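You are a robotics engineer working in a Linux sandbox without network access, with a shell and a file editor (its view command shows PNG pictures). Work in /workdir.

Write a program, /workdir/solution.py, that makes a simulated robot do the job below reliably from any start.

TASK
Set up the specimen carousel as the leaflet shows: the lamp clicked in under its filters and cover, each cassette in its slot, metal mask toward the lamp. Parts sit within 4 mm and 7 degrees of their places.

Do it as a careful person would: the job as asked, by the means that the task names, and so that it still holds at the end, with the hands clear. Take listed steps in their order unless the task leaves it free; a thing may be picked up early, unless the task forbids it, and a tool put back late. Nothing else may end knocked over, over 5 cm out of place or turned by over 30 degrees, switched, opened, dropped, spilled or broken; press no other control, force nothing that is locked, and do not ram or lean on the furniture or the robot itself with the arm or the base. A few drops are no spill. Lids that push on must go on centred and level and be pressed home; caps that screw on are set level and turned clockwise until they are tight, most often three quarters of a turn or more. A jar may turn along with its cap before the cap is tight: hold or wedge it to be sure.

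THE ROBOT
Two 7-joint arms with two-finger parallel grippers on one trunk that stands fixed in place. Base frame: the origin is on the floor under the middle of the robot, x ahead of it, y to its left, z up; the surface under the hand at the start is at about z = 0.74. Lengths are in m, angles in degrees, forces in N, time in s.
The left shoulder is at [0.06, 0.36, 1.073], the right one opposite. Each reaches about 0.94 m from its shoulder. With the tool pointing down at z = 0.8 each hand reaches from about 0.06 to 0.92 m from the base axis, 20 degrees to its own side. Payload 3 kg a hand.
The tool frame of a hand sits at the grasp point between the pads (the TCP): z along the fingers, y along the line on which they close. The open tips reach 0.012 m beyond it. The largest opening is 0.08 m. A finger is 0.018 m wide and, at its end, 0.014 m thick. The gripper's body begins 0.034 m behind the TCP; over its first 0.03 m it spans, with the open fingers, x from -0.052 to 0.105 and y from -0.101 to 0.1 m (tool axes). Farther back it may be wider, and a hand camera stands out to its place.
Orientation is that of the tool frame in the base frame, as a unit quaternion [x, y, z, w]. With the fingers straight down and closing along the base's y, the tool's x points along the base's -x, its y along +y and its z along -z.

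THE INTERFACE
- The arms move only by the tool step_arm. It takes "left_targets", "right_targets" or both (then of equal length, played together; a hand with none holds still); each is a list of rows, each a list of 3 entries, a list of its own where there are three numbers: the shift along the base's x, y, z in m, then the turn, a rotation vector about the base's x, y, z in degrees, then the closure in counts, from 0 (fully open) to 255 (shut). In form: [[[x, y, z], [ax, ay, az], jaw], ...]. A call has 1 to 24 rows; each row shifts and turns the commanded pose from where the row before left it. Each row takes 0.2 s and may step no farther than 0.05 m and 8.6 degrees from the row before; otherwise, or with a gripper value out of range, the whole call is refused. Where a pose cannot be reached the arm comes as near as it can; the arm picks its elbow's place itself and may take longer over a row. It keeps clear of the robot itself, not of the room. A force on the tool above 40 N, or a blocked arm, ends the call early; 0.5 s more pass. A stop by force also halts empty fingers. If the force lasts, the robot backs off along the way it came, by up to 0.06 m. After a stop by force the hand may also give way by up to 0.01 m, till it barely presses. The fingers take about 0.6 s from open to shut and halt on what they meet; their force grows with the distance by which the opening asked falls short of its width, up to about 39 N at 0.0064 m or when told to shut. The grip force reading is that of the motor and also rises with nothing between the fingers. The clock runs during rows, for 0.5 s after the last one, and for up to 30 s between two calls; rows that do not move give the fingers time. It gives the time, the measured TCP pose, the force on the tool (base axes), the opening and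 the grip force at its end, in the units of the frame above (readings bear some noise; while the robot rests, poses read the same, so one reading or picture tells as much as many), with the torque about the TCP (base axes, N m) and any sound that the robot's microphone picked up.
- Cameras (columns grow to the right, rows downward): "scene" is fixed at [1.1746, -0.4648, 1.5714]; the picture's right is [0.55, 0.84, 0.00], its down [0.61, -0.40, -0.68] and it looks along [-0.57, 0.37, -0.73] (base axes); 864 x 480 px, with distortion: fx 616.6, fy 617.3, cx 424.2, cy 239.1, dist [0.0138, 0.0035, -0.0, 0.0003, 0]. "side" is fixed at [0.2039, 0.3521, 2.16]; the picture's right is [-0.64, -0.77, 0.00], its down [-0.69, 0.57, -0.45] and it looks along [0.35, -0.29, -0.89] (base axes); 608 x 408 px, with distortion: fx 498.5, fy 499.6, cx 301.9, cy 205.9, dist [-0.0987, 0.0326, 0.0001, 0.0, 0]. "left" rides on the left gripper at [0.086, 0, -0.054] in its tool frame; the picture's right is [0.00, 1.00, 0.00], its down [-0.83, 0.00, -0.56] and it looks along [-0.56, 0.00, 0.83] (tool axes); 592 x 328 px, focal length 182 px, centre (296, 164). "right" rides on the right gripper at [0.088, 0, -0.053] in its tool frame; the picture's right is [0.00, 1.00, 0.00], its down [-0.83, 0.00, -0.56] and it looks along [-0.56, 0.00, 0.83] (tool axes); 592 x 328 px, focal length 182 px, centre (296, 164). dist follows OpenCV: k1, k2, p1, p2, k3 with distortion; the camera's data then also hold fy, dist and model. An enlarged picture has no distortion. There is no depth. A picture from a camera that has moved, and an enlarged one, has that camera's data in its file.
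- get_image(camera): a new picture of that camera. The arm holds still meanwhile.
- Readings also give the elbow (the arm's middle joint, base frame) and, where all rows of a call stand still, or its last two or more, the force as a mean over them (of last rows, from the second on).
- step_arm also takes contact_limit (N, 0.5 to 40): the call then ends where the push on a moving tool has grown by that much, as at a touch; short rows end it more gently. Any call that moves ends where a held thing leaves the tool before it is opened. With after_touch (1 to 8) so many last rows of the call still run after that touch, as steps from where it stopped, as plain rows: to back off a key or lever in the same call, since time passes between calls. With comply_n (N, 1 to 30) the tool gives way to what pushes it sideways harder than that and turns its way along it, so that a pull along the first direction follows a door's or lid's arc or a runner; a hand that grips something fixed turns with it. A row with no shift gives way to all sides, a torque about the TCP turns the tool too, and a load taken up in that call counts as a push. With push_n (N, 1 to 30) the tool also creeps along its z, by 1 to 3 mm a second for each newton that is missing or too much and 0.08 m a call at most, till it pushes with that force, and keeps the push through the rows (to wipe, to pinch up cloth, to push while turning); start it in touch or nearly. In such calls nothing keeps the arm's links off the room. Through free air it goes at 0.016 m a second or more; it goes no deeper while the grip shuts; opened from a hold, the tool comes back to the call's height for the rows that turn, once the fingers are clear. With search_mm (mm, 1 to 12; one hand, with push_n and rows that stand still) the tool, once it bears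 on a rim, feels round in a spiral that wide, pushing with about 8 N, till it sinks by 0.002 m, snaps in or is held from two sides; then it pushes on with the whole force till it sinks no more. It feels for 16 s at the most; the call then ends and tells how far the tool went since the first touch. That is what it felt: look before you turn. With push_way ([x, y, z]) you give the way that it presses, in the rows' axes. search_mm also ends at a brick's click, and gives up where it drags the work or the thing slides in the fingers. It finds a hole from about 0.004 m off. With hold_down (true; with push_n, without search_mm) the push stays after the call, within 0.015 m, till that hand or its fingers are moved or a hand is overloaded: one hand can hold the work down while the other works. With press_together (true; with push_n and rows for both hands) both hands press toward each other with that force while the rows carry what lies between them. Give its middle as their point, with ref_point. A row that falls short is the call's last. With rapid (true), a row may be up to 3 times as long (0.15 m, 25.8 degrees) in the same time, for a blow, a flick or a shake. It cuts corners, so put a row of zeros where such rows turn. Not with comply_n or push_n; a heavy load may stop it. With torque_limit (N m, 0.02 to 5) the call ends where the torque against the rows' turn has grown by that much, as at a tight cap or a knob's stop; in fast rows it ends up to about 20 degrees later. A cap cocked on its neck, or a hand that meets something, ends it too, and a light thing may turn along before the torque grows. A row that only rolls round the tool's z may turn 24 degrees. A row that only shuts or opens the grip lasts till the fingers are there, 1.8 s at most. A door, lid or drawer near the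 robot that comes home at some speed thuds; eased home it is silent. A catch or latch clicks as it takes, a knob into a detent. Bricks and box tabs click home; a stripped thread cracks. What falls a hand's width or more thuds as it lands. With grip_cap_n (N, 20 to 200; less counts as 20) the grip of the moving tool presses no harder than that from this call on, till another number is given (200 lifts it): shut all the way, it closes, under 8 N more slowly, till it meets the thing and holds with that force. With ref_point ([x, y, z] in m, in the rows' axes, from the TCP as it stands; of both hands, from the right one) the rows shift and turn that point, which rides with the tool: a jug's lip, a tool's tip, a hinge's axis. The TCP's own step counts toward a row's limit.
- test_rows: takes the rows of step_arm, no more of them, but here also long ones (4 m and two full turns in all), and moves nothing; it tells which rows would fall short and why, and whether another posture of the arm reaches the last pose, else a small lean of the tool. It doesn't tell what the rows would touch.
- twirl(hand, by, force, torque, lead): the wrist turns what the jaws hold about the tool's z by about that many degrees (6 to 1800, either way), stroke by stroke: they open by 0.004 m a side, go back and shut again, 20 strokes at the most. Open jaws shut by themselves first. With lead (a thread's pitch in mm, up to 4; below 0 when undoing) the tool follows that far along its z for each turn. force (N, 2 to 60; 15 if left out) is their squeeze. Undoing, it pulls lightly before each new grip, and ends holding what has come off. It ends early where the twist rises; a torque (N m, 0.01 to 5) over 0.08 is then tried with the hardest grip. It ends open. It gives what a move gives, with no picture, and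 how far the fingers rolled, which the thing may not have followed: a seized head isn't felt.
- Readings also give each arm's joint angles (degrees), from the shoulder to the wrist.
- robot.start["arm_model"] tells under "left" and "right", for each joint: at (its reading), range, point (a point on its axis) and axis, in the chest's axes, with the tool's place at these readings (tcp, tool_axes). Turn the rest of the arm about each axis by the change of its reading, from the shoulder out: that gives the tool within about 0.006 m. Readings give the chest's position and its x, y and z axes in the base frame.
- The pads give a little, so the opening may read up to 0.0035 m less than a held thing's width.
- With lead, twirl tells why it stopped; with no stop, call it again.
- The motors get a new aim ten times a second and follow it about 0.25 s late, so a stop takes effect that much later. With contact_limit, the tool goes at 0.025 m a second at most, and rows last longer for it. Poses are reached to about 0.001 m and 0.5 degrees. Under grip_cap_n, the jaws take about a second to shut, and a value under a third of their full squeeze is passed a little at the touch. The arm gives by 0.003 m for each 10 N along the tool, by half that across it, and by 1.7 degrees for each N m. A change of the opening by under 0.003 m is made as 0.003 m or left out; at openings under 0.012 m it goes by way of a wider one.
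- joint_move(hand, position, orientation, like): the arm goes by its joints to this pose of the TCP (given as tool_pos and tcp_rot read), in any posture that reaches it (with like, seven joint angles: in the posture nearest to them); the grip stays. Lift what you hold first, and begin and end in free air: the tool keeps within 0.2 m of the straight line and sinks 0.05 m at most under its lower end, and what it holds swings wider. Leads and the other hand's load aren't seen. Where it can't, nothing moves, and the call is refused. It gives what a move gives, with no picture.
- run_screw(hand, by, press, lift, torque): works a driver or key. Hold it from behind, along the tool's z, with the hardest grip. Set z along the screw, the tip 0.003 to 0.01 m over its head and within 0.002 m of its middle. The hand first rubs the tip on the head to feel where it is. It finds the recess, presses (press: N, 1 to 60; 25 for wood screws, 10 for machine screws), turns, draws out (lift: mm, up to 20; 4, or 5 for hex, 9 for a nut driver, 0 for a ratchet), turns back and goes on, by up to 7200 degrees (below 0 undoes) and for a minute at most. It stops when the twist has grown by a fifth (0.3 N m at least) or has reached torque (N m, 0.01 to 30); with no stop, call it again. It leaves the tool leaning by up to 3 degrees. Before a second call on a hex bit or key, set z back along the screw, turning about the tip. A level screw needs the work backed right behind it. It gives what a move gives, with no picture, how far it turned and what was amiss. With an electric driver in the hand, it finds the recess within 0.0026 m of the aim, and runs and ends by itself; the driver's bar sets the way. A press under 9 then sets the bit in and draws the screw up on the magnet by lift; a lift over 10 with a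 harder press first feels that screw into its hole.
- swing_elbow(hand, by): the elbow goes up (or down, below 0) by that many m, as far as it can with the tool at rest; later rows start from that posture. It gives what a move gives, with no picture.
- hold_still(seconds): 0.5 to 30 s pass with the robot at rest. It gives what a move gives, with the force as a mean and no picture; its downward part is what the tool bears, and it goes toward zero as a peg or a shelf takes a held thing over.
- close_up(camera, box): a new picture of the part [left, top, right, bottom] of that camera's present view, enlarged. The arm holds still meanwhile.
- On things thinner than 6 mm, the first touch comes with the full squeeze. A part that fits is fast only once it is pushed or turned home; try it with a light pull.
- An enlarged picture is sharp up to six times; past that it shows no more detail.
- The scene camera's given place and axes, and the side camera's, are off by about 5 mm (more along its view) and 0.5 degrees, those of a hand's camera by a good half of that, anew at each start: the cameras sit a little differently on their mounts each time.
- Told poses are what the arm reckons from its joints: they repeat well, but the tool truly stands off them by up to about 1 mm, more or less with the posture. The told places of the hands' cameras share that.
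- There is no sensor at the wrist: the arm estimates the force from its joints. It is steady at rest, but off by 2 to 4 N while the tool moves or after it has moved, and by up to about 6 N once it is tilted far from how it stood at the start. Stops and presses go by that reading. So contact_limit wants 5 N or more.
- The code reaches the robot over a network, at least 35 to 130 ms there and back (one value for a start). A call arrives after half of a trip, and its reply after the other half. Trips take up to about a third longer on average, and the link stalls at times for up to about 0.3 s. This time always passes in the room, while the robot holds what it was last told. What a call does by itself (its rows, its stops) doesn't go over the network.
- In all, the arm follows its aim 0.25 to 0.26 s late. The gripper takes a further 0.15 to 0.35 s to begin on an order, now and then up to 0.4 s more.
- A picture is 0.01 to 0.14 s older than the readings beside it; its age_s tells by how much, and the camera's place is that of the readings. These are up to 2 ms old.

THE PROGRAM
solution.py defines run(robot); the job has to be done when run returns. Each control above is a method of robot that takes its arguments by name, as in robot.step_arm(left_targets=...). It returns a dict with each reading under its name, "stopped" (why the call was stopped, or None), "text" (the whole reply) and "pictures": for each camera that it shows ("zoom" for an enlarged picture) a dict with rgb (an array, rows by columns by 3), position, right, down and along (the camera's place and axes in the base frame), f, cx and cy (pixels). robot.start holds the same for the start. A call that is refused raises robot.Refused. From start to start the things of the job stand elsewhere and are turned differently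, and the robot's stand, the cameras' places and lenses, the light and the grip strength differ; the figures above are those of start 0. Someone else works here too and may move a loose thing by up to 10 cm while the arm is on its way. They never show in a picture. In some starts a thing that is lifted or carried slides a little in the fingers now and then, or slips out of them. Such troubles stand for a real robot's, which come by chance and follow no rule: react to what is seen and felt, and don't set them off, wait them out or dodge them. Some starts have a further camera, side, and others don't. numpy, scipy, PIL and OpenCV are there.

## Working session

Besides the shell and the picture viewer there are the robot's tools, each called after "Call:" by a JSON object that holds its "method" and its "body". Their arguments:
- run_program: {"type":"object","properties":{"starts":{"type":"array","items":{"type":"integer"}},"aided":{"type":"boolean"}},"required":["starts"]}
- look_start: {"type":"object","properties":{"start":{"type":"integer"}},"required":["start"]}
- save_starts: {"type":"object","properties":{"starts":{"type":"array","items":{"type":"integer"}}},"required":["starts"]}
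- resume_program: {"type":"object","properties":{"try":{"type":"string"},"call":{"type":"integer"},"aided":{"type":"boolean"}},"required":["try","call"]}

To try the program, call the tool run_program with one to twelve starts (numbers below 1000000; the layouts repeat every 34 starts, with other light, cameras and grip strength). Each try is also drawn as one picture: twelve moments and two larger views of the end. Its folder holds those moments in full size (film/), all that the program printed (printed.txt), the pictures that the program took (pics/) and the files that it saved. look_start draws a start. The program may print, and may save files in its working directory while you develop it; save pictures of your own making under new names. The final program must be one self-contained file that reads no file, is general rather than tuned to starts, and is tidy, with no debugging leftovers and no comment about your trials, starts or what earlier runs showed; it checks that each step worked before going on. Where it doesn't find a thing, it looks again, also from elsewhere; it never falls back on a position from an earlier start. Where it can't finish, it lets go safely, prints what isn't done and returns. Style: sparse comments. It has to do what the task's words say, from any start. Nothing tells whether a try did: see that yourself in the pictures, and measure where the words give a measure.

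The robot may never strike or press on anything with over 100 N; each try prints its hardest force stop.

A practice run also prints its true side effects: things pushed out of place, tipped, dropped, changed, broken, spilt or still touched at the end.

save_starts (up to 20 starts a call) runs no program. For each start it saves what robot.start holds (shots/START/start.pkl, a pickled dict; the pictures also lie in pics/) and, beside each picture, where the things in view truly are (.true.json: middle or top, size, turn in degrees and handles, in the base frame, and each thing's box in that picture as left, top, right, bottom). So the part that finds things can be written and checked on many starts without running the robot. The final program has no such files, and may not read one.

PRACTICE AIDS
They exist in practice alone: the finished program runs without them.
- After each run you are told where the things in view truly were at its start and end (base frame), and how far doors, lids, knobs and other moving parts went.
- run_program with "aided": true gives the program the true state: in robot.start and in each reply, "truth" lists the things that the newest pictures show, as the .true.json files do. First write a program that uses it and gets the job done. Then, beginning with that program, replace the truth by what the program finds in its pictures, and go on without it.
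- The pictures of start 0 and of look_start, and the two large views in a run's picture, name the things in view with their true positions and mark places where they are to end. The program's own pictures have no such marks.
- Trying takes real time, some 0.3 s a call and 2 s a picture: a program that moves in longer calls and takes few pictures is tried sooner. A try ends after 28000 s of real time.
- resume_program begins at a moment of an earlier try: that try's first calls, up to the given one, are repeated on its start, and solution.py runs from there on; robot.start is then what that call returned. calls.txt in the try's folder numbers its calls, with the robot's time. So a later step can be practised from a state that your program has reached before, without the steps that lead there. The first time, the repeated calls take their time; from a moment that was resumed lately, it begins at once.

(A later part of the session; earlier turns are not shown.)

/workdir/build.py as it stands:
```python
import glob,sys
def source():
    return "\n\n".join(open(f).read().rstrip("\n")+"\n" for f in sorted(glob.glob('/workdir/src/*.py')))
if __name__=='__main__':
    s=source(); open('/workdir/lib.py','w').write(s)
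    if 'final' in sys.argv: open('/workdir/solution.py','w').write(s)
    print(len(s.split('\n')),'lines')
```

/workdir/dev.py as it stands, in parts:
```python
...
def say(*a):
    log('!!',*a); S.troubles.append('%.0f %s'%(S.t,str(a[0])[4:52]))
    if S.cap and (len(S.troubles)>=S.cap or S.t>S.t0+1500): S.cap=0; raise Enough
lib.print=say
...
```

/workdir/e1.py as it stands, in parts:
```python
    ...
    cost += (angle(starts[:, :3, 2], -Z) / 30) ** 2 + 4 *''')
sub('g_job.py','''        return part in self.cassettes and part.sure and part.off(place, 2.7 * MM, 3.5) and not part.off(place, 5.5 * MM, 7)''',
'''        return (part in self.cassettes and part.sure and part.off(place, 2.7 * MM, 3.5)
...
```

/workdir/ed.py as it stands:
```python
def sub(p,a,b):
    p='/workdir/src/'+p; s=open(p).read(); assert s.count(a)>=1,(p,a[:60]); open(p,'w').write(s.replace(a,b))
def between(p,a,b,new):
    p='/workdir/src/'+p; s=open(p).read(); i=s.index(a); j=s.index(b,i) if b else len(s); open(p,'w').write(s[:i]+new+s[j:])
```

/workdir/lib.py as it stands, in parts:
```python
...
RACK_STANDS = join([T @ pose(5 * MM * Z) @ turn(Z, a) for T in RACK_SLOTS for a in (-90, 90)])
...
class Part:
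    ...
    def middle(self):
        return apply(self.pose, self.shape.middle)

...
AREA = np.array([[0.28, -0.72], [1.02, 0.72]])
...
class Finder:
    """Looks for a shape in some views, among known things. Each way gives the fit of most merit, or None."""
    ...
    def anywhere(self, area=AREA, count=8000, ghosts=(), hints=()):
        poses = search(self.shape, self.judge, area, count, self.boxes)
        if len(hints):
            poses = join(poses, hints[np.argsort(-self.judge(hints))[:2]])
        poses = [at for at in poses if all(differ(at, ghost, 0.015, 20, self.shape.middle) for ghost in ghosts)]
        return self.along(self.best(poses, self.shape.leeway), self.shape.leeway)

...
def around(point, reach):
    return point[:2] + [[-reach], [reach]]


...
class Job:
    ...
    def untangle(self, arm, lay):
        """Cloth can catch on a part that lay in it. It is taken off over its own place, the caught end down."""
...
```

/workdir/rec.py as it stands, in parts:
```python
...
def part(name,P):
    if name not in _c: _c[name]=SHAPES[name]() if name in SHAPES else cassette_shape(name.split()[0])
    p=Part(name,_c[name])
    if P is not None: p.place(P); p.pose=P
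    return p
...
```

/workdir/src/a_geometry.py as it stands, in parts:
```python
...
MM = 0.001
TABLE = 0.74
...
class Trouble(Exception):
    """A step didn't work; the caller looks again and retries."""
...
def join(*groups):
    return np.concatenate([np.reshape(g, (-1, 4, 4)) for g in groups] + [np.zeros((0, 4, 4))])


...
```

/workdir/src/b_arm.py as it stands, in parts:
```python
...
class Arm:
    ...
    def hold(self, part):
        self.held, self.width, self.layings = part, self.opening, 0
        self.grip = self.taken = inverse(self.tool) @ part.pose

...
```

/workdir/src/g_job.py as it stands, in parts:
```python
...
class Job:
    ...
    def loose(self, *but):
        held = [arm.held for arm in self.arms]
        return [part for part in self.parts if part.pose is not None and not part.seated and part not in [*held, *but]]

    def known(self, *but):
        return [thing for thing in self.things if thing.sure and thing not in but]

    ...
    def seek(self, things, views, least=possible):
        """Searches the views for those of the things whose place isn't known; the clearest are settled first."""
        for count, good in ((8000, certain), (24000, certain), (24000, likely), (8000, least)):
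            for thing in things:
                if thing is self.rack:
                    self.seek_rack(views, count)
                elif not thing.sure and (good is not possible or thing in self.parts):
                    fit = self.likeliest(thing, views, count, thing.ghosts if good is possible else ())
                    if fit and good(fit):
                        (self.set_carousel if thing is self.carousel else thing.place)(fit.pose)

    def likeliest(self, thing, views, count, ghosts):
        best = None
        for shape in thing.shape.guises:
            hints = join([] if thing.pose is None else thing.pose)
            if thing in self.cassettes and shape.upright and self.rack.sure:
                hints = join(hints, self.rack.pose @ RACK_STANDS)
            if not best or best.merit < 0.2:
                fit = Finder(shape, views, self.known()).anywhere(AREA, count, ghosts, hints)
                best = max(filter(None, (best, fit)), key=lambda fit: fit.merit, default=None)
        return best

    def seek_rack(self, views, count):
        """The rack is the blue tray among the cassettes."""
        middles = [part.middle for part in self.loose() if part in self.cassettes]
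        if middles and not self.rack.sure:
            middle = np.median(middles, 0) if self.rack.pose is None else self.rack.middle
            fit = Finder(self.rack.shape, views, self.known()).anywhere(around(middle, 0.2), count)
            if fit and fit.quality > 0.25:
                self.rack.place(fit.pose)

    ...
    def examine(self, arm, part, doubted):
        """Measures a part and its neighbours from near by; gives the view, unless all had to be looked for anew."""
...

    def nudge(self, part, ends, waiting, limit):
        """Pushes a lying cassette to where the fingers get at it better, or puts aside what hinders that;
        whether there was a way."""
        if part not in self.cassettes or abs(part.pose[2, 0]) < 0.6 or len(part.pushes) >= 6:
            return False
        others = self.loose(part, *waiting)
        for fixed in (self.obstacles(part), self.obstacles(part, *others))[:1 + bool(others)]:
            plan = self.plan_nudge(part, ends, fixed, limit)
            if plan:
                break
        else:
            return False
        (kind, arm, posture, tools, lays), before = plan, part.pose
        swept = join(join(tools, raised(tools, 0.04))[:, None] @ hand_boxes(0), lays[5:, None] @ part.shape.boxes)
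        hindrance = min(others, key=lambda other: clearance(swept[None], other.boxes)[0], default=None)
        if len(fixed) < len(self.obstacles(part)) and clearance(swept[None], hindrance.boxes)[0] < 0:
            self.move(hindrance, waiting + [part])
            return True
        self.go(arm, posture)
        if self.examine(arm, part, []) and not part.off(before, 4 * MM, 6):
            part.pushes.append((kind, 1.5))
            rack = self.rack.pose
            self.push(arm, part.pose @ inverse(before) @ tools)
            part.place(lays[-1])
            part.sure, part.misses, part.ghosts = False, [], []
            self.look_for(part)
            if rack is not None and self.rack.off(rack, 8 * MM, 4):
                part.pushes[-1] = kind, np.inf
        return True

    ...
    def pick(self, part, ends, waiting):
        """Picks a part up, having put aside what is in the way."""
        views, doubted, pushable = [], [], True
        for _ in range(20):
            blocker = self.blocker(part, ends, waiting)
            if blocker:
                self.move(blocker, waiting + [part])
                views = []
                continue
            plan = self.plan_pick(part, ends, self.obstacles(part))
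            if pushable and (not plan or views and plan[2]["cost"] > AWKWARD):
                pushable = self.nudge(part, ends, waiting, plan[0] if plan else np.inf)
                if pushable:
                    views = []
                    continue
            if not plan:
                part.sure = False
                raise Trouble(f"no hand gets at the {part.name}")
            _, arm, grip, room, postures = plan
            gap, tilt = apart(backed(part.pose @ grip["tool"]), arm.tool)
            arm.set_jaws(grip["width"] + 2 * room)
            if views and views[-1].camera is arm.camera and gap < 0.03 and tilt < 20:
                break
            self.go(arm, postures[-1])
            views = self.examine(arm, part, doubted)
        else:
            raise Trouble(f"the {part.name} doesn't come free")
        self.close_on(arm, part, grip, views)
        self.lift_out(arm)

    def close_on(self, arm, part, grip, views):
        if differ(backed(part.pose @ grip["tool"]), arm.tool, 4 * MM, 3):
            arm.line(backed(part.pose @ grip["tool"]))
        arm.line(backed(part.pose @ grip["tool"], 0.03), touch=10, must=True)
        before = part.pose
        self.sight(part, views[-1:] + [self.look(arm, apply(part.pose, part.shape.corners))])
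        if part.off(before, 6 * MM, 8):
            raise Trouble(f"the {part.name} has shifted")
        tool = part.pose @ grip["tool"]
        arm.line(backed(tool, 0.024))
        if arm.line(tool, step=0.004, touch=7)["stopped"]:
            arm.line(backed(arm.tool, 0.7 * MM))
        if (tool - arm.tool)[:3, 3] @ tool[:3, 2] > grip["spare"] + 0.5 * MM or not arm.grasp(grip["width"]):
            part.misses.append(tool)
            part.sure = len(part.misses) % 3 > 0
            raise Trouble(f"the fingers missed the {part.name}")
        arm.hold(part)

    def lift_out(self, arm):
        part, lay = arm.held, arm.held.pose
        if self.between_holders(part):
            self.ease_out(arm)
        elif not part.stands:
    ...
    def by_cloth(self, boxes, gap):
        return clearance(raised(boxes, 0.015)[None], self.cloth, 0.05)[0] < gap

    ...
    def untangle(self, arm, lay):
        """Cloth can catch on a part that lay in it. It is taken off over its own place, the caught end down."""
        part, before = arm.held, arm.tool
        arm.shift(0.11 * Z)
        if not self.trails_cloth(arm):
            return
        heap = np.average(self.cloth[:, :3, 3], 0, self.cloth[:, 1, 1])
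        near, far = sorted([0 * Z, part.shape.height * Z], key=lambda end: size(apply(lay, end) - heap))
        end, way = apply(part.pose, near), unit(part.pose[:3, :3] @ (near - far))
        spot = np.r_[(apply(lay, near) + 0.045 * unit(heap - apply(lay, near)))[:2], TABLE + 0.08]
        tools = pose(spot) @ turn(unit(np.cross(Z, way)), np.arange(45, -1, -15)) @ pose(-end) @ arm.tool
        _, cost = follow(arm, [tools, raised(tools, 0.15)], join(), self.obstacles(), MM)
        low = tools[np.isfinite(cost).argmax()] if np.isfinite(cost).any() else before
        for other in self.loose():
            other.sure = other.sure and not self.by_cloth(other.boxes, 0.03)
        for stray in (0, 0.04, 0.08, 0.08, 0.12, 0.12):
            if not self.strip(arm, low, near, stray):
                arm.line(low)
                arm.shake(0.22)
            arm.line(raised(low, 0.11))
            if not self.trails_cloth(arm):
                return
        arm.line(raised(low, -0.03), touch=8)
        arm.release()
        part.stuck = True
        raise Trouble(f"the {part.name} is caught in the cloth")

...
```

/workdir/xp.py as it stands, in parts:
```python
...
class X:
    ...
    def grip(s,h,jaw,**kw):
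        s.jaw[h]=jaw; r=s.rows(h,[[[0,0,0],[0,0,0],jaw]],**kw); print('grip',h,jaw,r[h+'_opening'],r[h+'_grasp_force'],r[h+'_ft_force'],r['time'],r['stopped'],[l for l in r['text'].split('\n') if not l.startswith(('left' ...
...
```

```bash
cd /workdir && cat > /tmp/e.py <<'E'
from ed import *
sub('g_job.py','def nudge(self, part, ends, waiting, limit):','def nudge(self, part, ends, waiting, limit, doubted):')
sub('g_job.py','if self.examine(arm, part, []) and not','if self.examine(arm, part, doubted) and not')
sub('g_job.py','plan[0] if plan else np.inf)\n                if pushable:','plan[0] if plan else np.inf, doubted)\n                if pushable:')
sub('g_job.py','not self.by_cloth(other.boxes, 0.03)','not self.by_cloth(other.boxes, 0.12)')
sub('g_job.py','self.cloth, 0.05)[0] < gap','self.cloth, gap + 0.04)[0] < gap')
sub('g_job.py','''            raise Trouble(f"the fingers missed the {part.name}")
        arm.hold(part)
''','''            raise Trouble(f"the fingers missed the {part.name}")
        if arm.opening > grip["width"] + 1.5 * MM and self.by_cloth(part.boxes, 0.03):
            part.misses.append(tool)
            part.sure = False
            raise Trouble(f"the fingers have cloth along with the {part.name}")
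        arm.hold(part)
''')
sub('g_job.py','self.likeliest(thing, views, count, thing.ghosts if good is possible else ())','self.likeliest(thing, views, count, good is possible)')
between('g_job.py','    def likeliest(','    def seek_rack(','''    def likeliest(self, thing, views, count, last_resort):
        """The best fit of a thing. As a last resort false leads are left out, and piles are searched closely."""
        best, ghosts = None, thing.ghosts if last_resort else ()
        piles = [around(other.middle, reach) for other in self.loose(thing) for reach in (0.04, 0.06)
                 if last_resort and other in self.cassettes and not other.stands and other.middle[2] > TABLE + 0.017]
        for shape in thing.shape.guises:
            hints, areas = join([] if thing.pose is None else thing.pose), [AREA]
            if thing in self.cassettes and shape.upright and self.rack.sure:
                hints = join(hints, self.rack.pose @ RACK_STANDS)
            if thing in self.cassettes and not shape.upright:
                areas += piles
            if not best or best.merit < 0.2:
                finder = Finder(shape, views, self.known())
                fits = [finder.anywhere(area, count, ghosts, hints) for area in areas]
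                best = max(filter(None, [best] + fits), key=lambda fit: fit.merit, default=None)
        return best

''')
E
cp /tmp/e.py e_tmp.py && python3 e_tmp.py; rm e_tmp.py; python3 build.py && grep -n "def clearance" -A26 src/a_geometry.py; grep -n "guises" src/*.py; grep -n "^TABLE" src/*.py; cat st.py; sed -i 's/S.t>S.t0+1500/S.t>S.t0+2400/' dev.py
```

```text
2356 lines
130:def clearance(movers, fixed, enough=0.03):
131-    """For each set of boxes in movers (n, k, 4, 4): its least distance from the fixed boxes."""
132-    least = np.full(len(movers), enough, float)
133-    span = np.abs(movers[..., :3, :3]).sum(-1) + enough
134-    low, high = movers[..., :3, 3] - span, movers[..., :3, 3] + span
135-    span = np.abs(fixed[:, :3, :3]).sum(-1)
136-    lows, highs = fixed[:, :3, 3] - span, fixed[:, :3, 3] + span
137-    near = (low.min(0, initial=9)[:, None] < highs) & (high.max(0, initial=-9)[:, None] > lows)
138-    k, m = np.nonzero(near.all(-1))
139-    n, pair = np.nonzero(((low[:, k] < highs[m]) & (high[:, k] > lows[m])).all(-1))
140-    np.minimum.at(least, n, gaps(movers[n, k[pair]], fixed[m[pair]]))
141-    return least
142-
143-
144-def hidden(eye, points, boxes, slack=0.7 * MM):
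145-    """Which points have a box between them and the eye."""
146-    if not len(boxes) or not len(points):
147-        return np.zeros(len(points), bool)
148-    back = np.linalg.inv(boxes)
149-    start = apply(back, eye[None])
150-    way = apply(back, points) - start
151-    way = np.where(np.abs(way) < 1e-9, 1e-9, way)
152-    a, b = (-1 - start) / way, (1 - start) / way
153-    enter, leave = np.minimum(a, b).max(2), np.maximum(a, b).min(2)
154-    length = size(points - eye)
155-    return ((enter > 0) & ((np.minimum(leave, 1) - enter) * length > slack)).any(0)
src/c_shapes.py:163:        self.standing, self.guises, self.underlay, self.push_points = self, [self], 0, []
src/c_shapes.py:196:        shape.guises.append(Shape(solids, groups[3:] + faces, rests, 112))  # on a blue tray its metal tells
src/c_shapes.py:200:    shape.guises.append(shape.standing)
src/g_job.py:169:        for shape in thing.shape.guises:
src/a_geometry.py:14:TABLE = 0.74
src/b_arm.py:10:TABLE_TOP = box((100, 1400), 1200, (0, 1000 * TABLE))
import glob,pickle,sys
import mock
from lib import *
np.set_printoptions(precision=2,suppress=True,linewidth=170)
def job(run,call=None):
    n=int(run.split('start')[-1]); R=mock.Robot(n%34); R.start=pickle.load(open('runs/%s/rec/start'%run,'rb')); R.r=dict(R.start); j=R.job=mock.Mock(R); j.log=[]
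    fs=sorted(glob.glob('runs/%s/rec/state*'%run),key=lambda f:int(f.split('state')[-1]))
    st=pickle.load(open(fs[-1] if call is None else 'runs/%s/rec/state%d'%(run,call),'rb'))
    for p in j.things: p.pose,p.sure,p.seated,p.last_seen,p.misses,p.ghosts=st['things'][p.name]
    j.cloth,j.ground,j.surveys=st['cloth'],st.get('ground',j.ground+1),st['surveys']
    for a in j.arms: R.set(a,a.rest); a.read(R.r)
    return j
def P(j,name): return next(p for p in j.things if p.name.startswith(name))
```

```bash
cd /workdir && cat > solution.py <<'E'
import sys; sys.path.insert(0,'/workdir')
import dev
def run(robot): dev.run(robot,state=('040_start120',612),cap=14)
E
```

```text
(no output)
```

Call:
{"method": "resume_program", "body": {"try": "040_start120", "call": 612, "aided": true}}

```text
start 120: the program ran to its end; ended at 1407 s after 666 calls; force stops 0; side effects: none; picture: runs/041_start120/film.png
truly, at the start (base frame, m): specimen carousel middle [0.663, 0.158, 0.769], turned -97.0 degrees; panel cassette middle [0.58, -0.015, 0.754], turned 30.0 degrees; swatch cassette middle [0.655, -0.106, 0.763], turned -140.0 degrees; swatch cassette middle [0.681, -0.032, 0.753], turned -14.0 degrees; swatch cassette middle [0.674, -0.145, 0.751], turned -1.0 degrees; swatch cassette middle [0.669, -0.248, 0.755], turned 139.0 degrees; swatch cassette middle [0.781, -0.113, 0.753], turned -48.0 degrees; swatch cassette middle [0.78, 0.013, 0.751], turned 59.0 degrees; swatch cassette middle [0.59, -0.118, 0.751], turned 16.0 degrees; swatch cassette middle [0.434, -0.201, 0.746], turned 32.0 degrees; narrow filter middle [0.714, 0.451, 0.792], turned 33.0 degrees; wide filter middle [0.463, 0.39, 0.796], turned -134.0 degrees; lamp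 cover middle [0.656, 0.38, 0.759], turned -68.0 degrees; xenon lamp middle [0.657, 0.452, 0.791], turned -95.0 degrees; teal t-shirt middle [0.677, -0.348, 0.769], its own corners (two of the hem, then the upper outer ends) [[0.69, -0.378, 0.748], [0.697, -0.352, 0.741], [0.764, -0.287, 0.741], [0.579, -0.374, 0.741]], the middle of its top edge [0.662, -0.303, 0.742], 22% lying open; parts tray middle [0.635, -0.11, 0.75], turned -90.0 degrees
truly, at the end (base frame, m): specimen carousel middle [0.663, 0.158, 0.769], turned -97.0 degrees; panel cassette middle [0.59, 0.141, 0.83], turned 103.0 degrees; swatch cassette middle [0.618, 0.096, 0.83], turned 143.0 degrees; swatch cassette middle [0.668, 0.082, 0.83], turned -177.0 degrees; swatch cassette middle [0.716, 0.103, 0.83], turned -137.0 degrees; swatch cassette middle [0.739, 0.15, 0.83], turned -97.0 degrees; swatch cassette middle [0.728, 0.199, 0.83], turned -57.0 degrees; swatch cassette middle [0.687, 0.231, 0.83], turned -17.0 degrees; swatch cassette middle [0.634, 0.228, 0.83], turned 23.0 degrees; swatch cassette middle [0.597, 0.193, 0.83], turned 63.0 degrees; narrow filter middle [0.664, 0.159, 0.829], turned 10.0 degrees; wide filter middle [0.665, 0.158, 0.831], turned -121.0 degrees; lamp cover middle [0.665, 0.158, 0.893], turned -90.0 degrees
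sim 1407 real 741 cpu 129 troubles 1 ALL IN PLACE
```

```bash
cd /workdir && grep -E "MOVE|!!|PUSH|stock|put_down|trails|False|REFUSED|left the tool|look_for" runs/041_start120/log.txt | cut -c1-150 | head -20; cat > solution.py <<'E'
import sys; sys.path.insert(0,'/workdir')
import dev
def run(robot): dev.run(robot,state=('040_start109',537),cap=14)
E
```

```text
 642.8 MOVE #0 black cassette []
 671.6 stock  cloth 22
 715.2 stock  cloth 25
 734.5   PUSH #84 left black cassette roll -1 [ -3.5  27.4 103.2] [  0.3 -20.    0. ] lean 30 rack [ 637.4 -108.   750.2]
 762.5 stock  cloth 24
 762.5     look_for black cassette off 6 mm 7 deg roll -0 err [-0.6 -0.9 -0.9] tilt 90.1/89 yaw -0.0 rack [ 637.5 -108.   750.3]
 792.8   PUSH #133 right black cassette roll -0 [ -8.1  25.2 101.3] [  0.2 -35.    0. ] lean 30 rack [ 647.7 -107.4  750.2]
 825.5 stock  cloth 22
 825.5     look_for black cassette off 3 mm 5 deg roll -1 err [-0.9 -0.4 -1.1] tilt 89.9/89 yaw 0.4 rack [ 637.7 -107.9  750.3]
 911.6 MOVE #226 orange cassette []
 971.8 MOVE #274 purple cassette []
 999.8     trails_cloth False
1043.7 MOVE #329 yellow cassette []
1067.5 stock  cloth 20
1087.6    #383 joint_move stopped (right hand): the held thing left the tool; the commanded pose is now the measured [] []
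1088.8 !! the yellow cassette slipped out of the right hand
1089.8 MOVE #385 yellow cassette []
1107.4 stock  cloth 23
1169.4 MOVE #468 teal cassette []
1229.0 MOVE #515 pink cassette []
```

Call:
{"method": "resume_program", "body": {"try": "040_start109", "call": 537, "aided": true}}

```text
start 109: the program ran to its end; ended at 979 s after 303 calls; force stops 0; side effects: none; picture: runs/042_start109/film.png
truly, at the start (base frame, m): specimen carousel middle [0.638, 0.089, 0.769], turned 12.0 degrees; panel cassette middle [0.772, -0.121, 0.759], turned 71.0 degrees; swatch cassette middle [0.776, -0.187, 0.754], turned 32.0 degrees; swatch cassette middle [0.562, -0.103, 0.764], turned -173.0 degrees; swatch cassette middle [0.662, -0.278, 0.757], turned 1.0 degrees; swatch cassette middle [0.59, -0.206, 0.751], turned -160.0 degrees; swatch cassette middle [0.483, -0.137, 0.752], turned 119.0 degrees; swatch cassette middle [0.669, -0.241, 0.76], turned -9.0 degrees; swatch cassette middle [0.643, -0.124, 0.757], turned -84.0 degrees; swatch cassette middle [0.538, -0.294, 0.754], turned -46.0 degrees; narrow filter middle [0.669, 0.345, 0.792], turned -111.0 degrees; wide filter middle [0.535, 0.386, 0.801], turned -87.0 degrees; lamp cover middle [0.716, 0.265, 0.759], turned 38.0 degrees; xenon lamp middle [0.639, 0.392, 0.791], turned -87.0 degrees; teal t-shirt middle [0.679, -0.396, 0.771], its own corners (two of the hem, then the upper outer ends) [[0.69, -0.428, 0.749], [0.697, -0.402, 0.741], [0.764, -0.337, 0.741], [0.579, -0.423, 0.742]], the middle of its top edge [0.661, -0.352, 0.742], 22% lying open; parts tray middle [0.613, 0.335, 0.749], turned -87.0 degrees
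truly, at the end (base frame, m): specimen carousel middle [0.638, 0.089, 0.769], turned 12.0 degrees; panel cassette middle [0.678, 0.025, 0.83], turned -148.0 degrees; swatch cassette middle [0.709, 0.066, 0.83], turned -108.0 degrees; swatch cassette middle [0.708, 0.118, 0.83], turned -68.0 degrees; swatch cassette middle [0.673, 0.157, 0.83], turned -28.0 degrees; swatch cassette middle [0.623, 0.163, 0.83], turned 12.0 degrees; swatch cassette middle [0.578, 0.137, 0.83], turned 52.0 degrees; swatch cassette middle [0.562, 0.088, 0.83], turned 92.0 degrees; swatch cassette middle [0.581, 0.04, 0.83], turned 132.0 degrees; swatch cassette middle [0.627, 0.016, 0.83], turned 172.0 degrees; narrow filter middle [0.638, 0.091, 0.829], turned -146.0 degrees; wide filter middle [0.638, 0.09, 0.831], turned -83.0 degrees; lamp cover middle [0.638, 0.089, 0.893], turned 29.0 degrees; xenon lamp middle [0.638, 0.09, 0.83], turned -107.0 degrees
sim 979 real 516 cpu 36 troubles 0 ALL IN PLACE
```

```bash
cd /workdir && grep -E "MOVE|!!|PUSH|stock|put_down|trails|False|REFUSED|left the tool|look_for|grasp" runs/042_start109/log.txt | cut -c1-150 | head -24; cat > solution.py <<'E'
import sys; sys.path.insert(0,'/workdir')
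import dev
def run(robot): dev.run(robot,state=('040_start124',357),cap=14)
E
```

```text
 587.6 MOVE #0 yellow cassette []
 587.6 MOVE #0 blue cassette ['yellow cassette']
 608.6     grasp right 37.2/37.5 True
 620.3   put_down True
 634.3     grasp right 37.5/37.5 True
 643.4     trails_cloth True
 655.5     trails_cloth True
 666.9     trails_cloth True
 699.6     trails_cloth False
 718.5     grasp left 25.3/25.6 True
 746.0 MOVE #100 teal cassette []
 765.4 stock  cloth 26
 765.4     look_for teal cassette off 1 mm 1 deg roll -10 err [-0.6 -0.5 -0.4] tilt 96.3/96 yaw 0.6 rack [ 635.9 -160.9  750.2]
 781.4     grasp right 37.5/37.5 True
 799.9     grasp left 25.3/25.6 True
 831.6     grasp left 25.3/25.6 True
 836.0 MOVE #193 pink cassette []
 849.5     grasp left 29.8/31.0 True
 870.9     grasp right 25.3/25.6 True
 896.5 MOVE #242 blue cassette []
 911.4     grasp left 37.0/37.5 True
 926.9     grasp right 25.3/25.6 True
 979.2 !! The carousel is set up.
```

Call:
{"method": "resume_program", "body": {"try": "040_start124", "call": 357, "aided": true}}

```text
start 124: the program ran to its end; ended at 1052 s after 526 calls; force stops 0; side effects: none; picture: runs/043_start124/film.png
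truly, at the start (base frame, m): specimen carousel middle [0.558, 0.053, 0.769], turned 13.0 degrees; panel cassette middle [0.677, -0.299, 0.754], turned 176.0 degrees; swatch cassette middle [0.623, -0.155, 0.767], turned -89.0 degrees; swatch cassette middle [0.601, -0.334, 0.756], turned -8.0 degrees; swatch cassette middle [0.676, -0.278, 0.763], turned -160.0 degrees; swatch cassette middle [0.726, -0.079, 0.753], turned -100.0 degrees; swatch cassette middle [0.779, -0.194, 0.754], turned 139.0 degrees; swatch cassette middle [0.576, -0.153, 0.759], turned -179.0 degrees; swatch cassette middle [0.636, -0.225, 0.768], turned 16.0 degrees; swatch cassette middle [0.415, -0.355, 0.746], turned 89.0 degrees; narrow filter middle [0.626, 0.232, 0.792], turned 102.0 degrees; wide filter middle [0.542, 0.36, 0.801], turned -91.0 degrees; lamp cover middle [0.718, 0.375, 0.759], turned 8.0 degrees; xenon lamp middle [0.647, 0.357, 0.791], turned -91.0 degrees; parts tray middle [0.616, 0.303, 0.749], turned -91.0 degrees; leaflet middle [0.878, 0.341, 0.873], turned -89.0 degrees
truly, at the end (base frame, m): specimen carousel middle [0.558, 0.053, 0.769], turned 13.0 degrees; panel cassette middle [0.599, -0.01, 0.83], turned -148.0 degrees; swatch cassette middle [0.63, 0.032, 0.83], turned -107.0 degrees; swatch cassette middle [0.628, 0.083, 0.83], turned -67.0 degrees; swatch cassette middle [0.593, 0.121, 0.83], turned -27.0 degrees; swatch cassette middle [0.541, 0.128, 0.83], turned 12.0 degrees; swatch cassette middle [0.498, 0.1, 0.83], turned 53.0 degrees; swatch cassette middle [0.482, 0.05, 0.83], turned 93.0 degrees; swatch cassette middle [0.502, 0.003, 0.83], turned 133.0 degrees; swatch cassette middle [0.549, -0.021, 0.83], turned 173.0 degrees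; narrow filter middle [0.559, 0.054, 0.829], turned 82.0 degrees; wide filter middle [0.559, 0.054, 0.831], turned -140.0 degrees; lamp cover middle [0.559, 0.054, 0.893], turned -23.0 degrees
sim 1052 real 475 cpu 63 troubles 1 ALL IN PLACE
```

```bash
cd /workdir && grep -E "MOVE|!!|PUSH|stock|put_down|trails|False|REFUSED|left the tool|look_for" runs/043_start124/log.txt | cut -c1-150 | head -24; python3 build.py final; cp solution.py attic/solution_run044.py; awk 'length>120' solution.py | wc -l; wc -l solution.py
```

```text
 418.9 MOVE #0 black cassette []
 470.3 stock  cloth 20
 470.3 MOVE #74 pink cassette ['black cassette']
 520.1   put_down True
 520.1 MOVE #100 yellow cassette ['black cassette']
 552.4   put_down True
 576.1     trails_cloth False
 623.9 MOVE #178 orange cassette []
 653.7 stock  cloth 23
 710.9 MOVE #267 purple cassette []
 774.7 MOVE #314 yellow cassette []
 837.4 MOVE #361 teal cassette []
 853.3    REFUSED joint_move it found no way there; nothing moved left [ 41.1 -26.7  92.2] [ 54.4  33.4   0.9 100.4  71.6  41.7 -46.4] from [array([  
 903.0 MOVE #409 pink cassette []
 956.3 MOVE #454 blue cassette []
1013.2 !! the blue cassette didn't go in
1013.2 MOVE #498 blue cassette []
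1052.3 !! The carousel is set up.
2356 lines
0
2355 solution.py
```

```bash
cd /workdir && cat > solution.py <<'E'
import sys; sys.path.insert(0,'/workdir')
import dev
def run(robot): dev.run(robot,cap=14)
E
```

```text
(no output)
```

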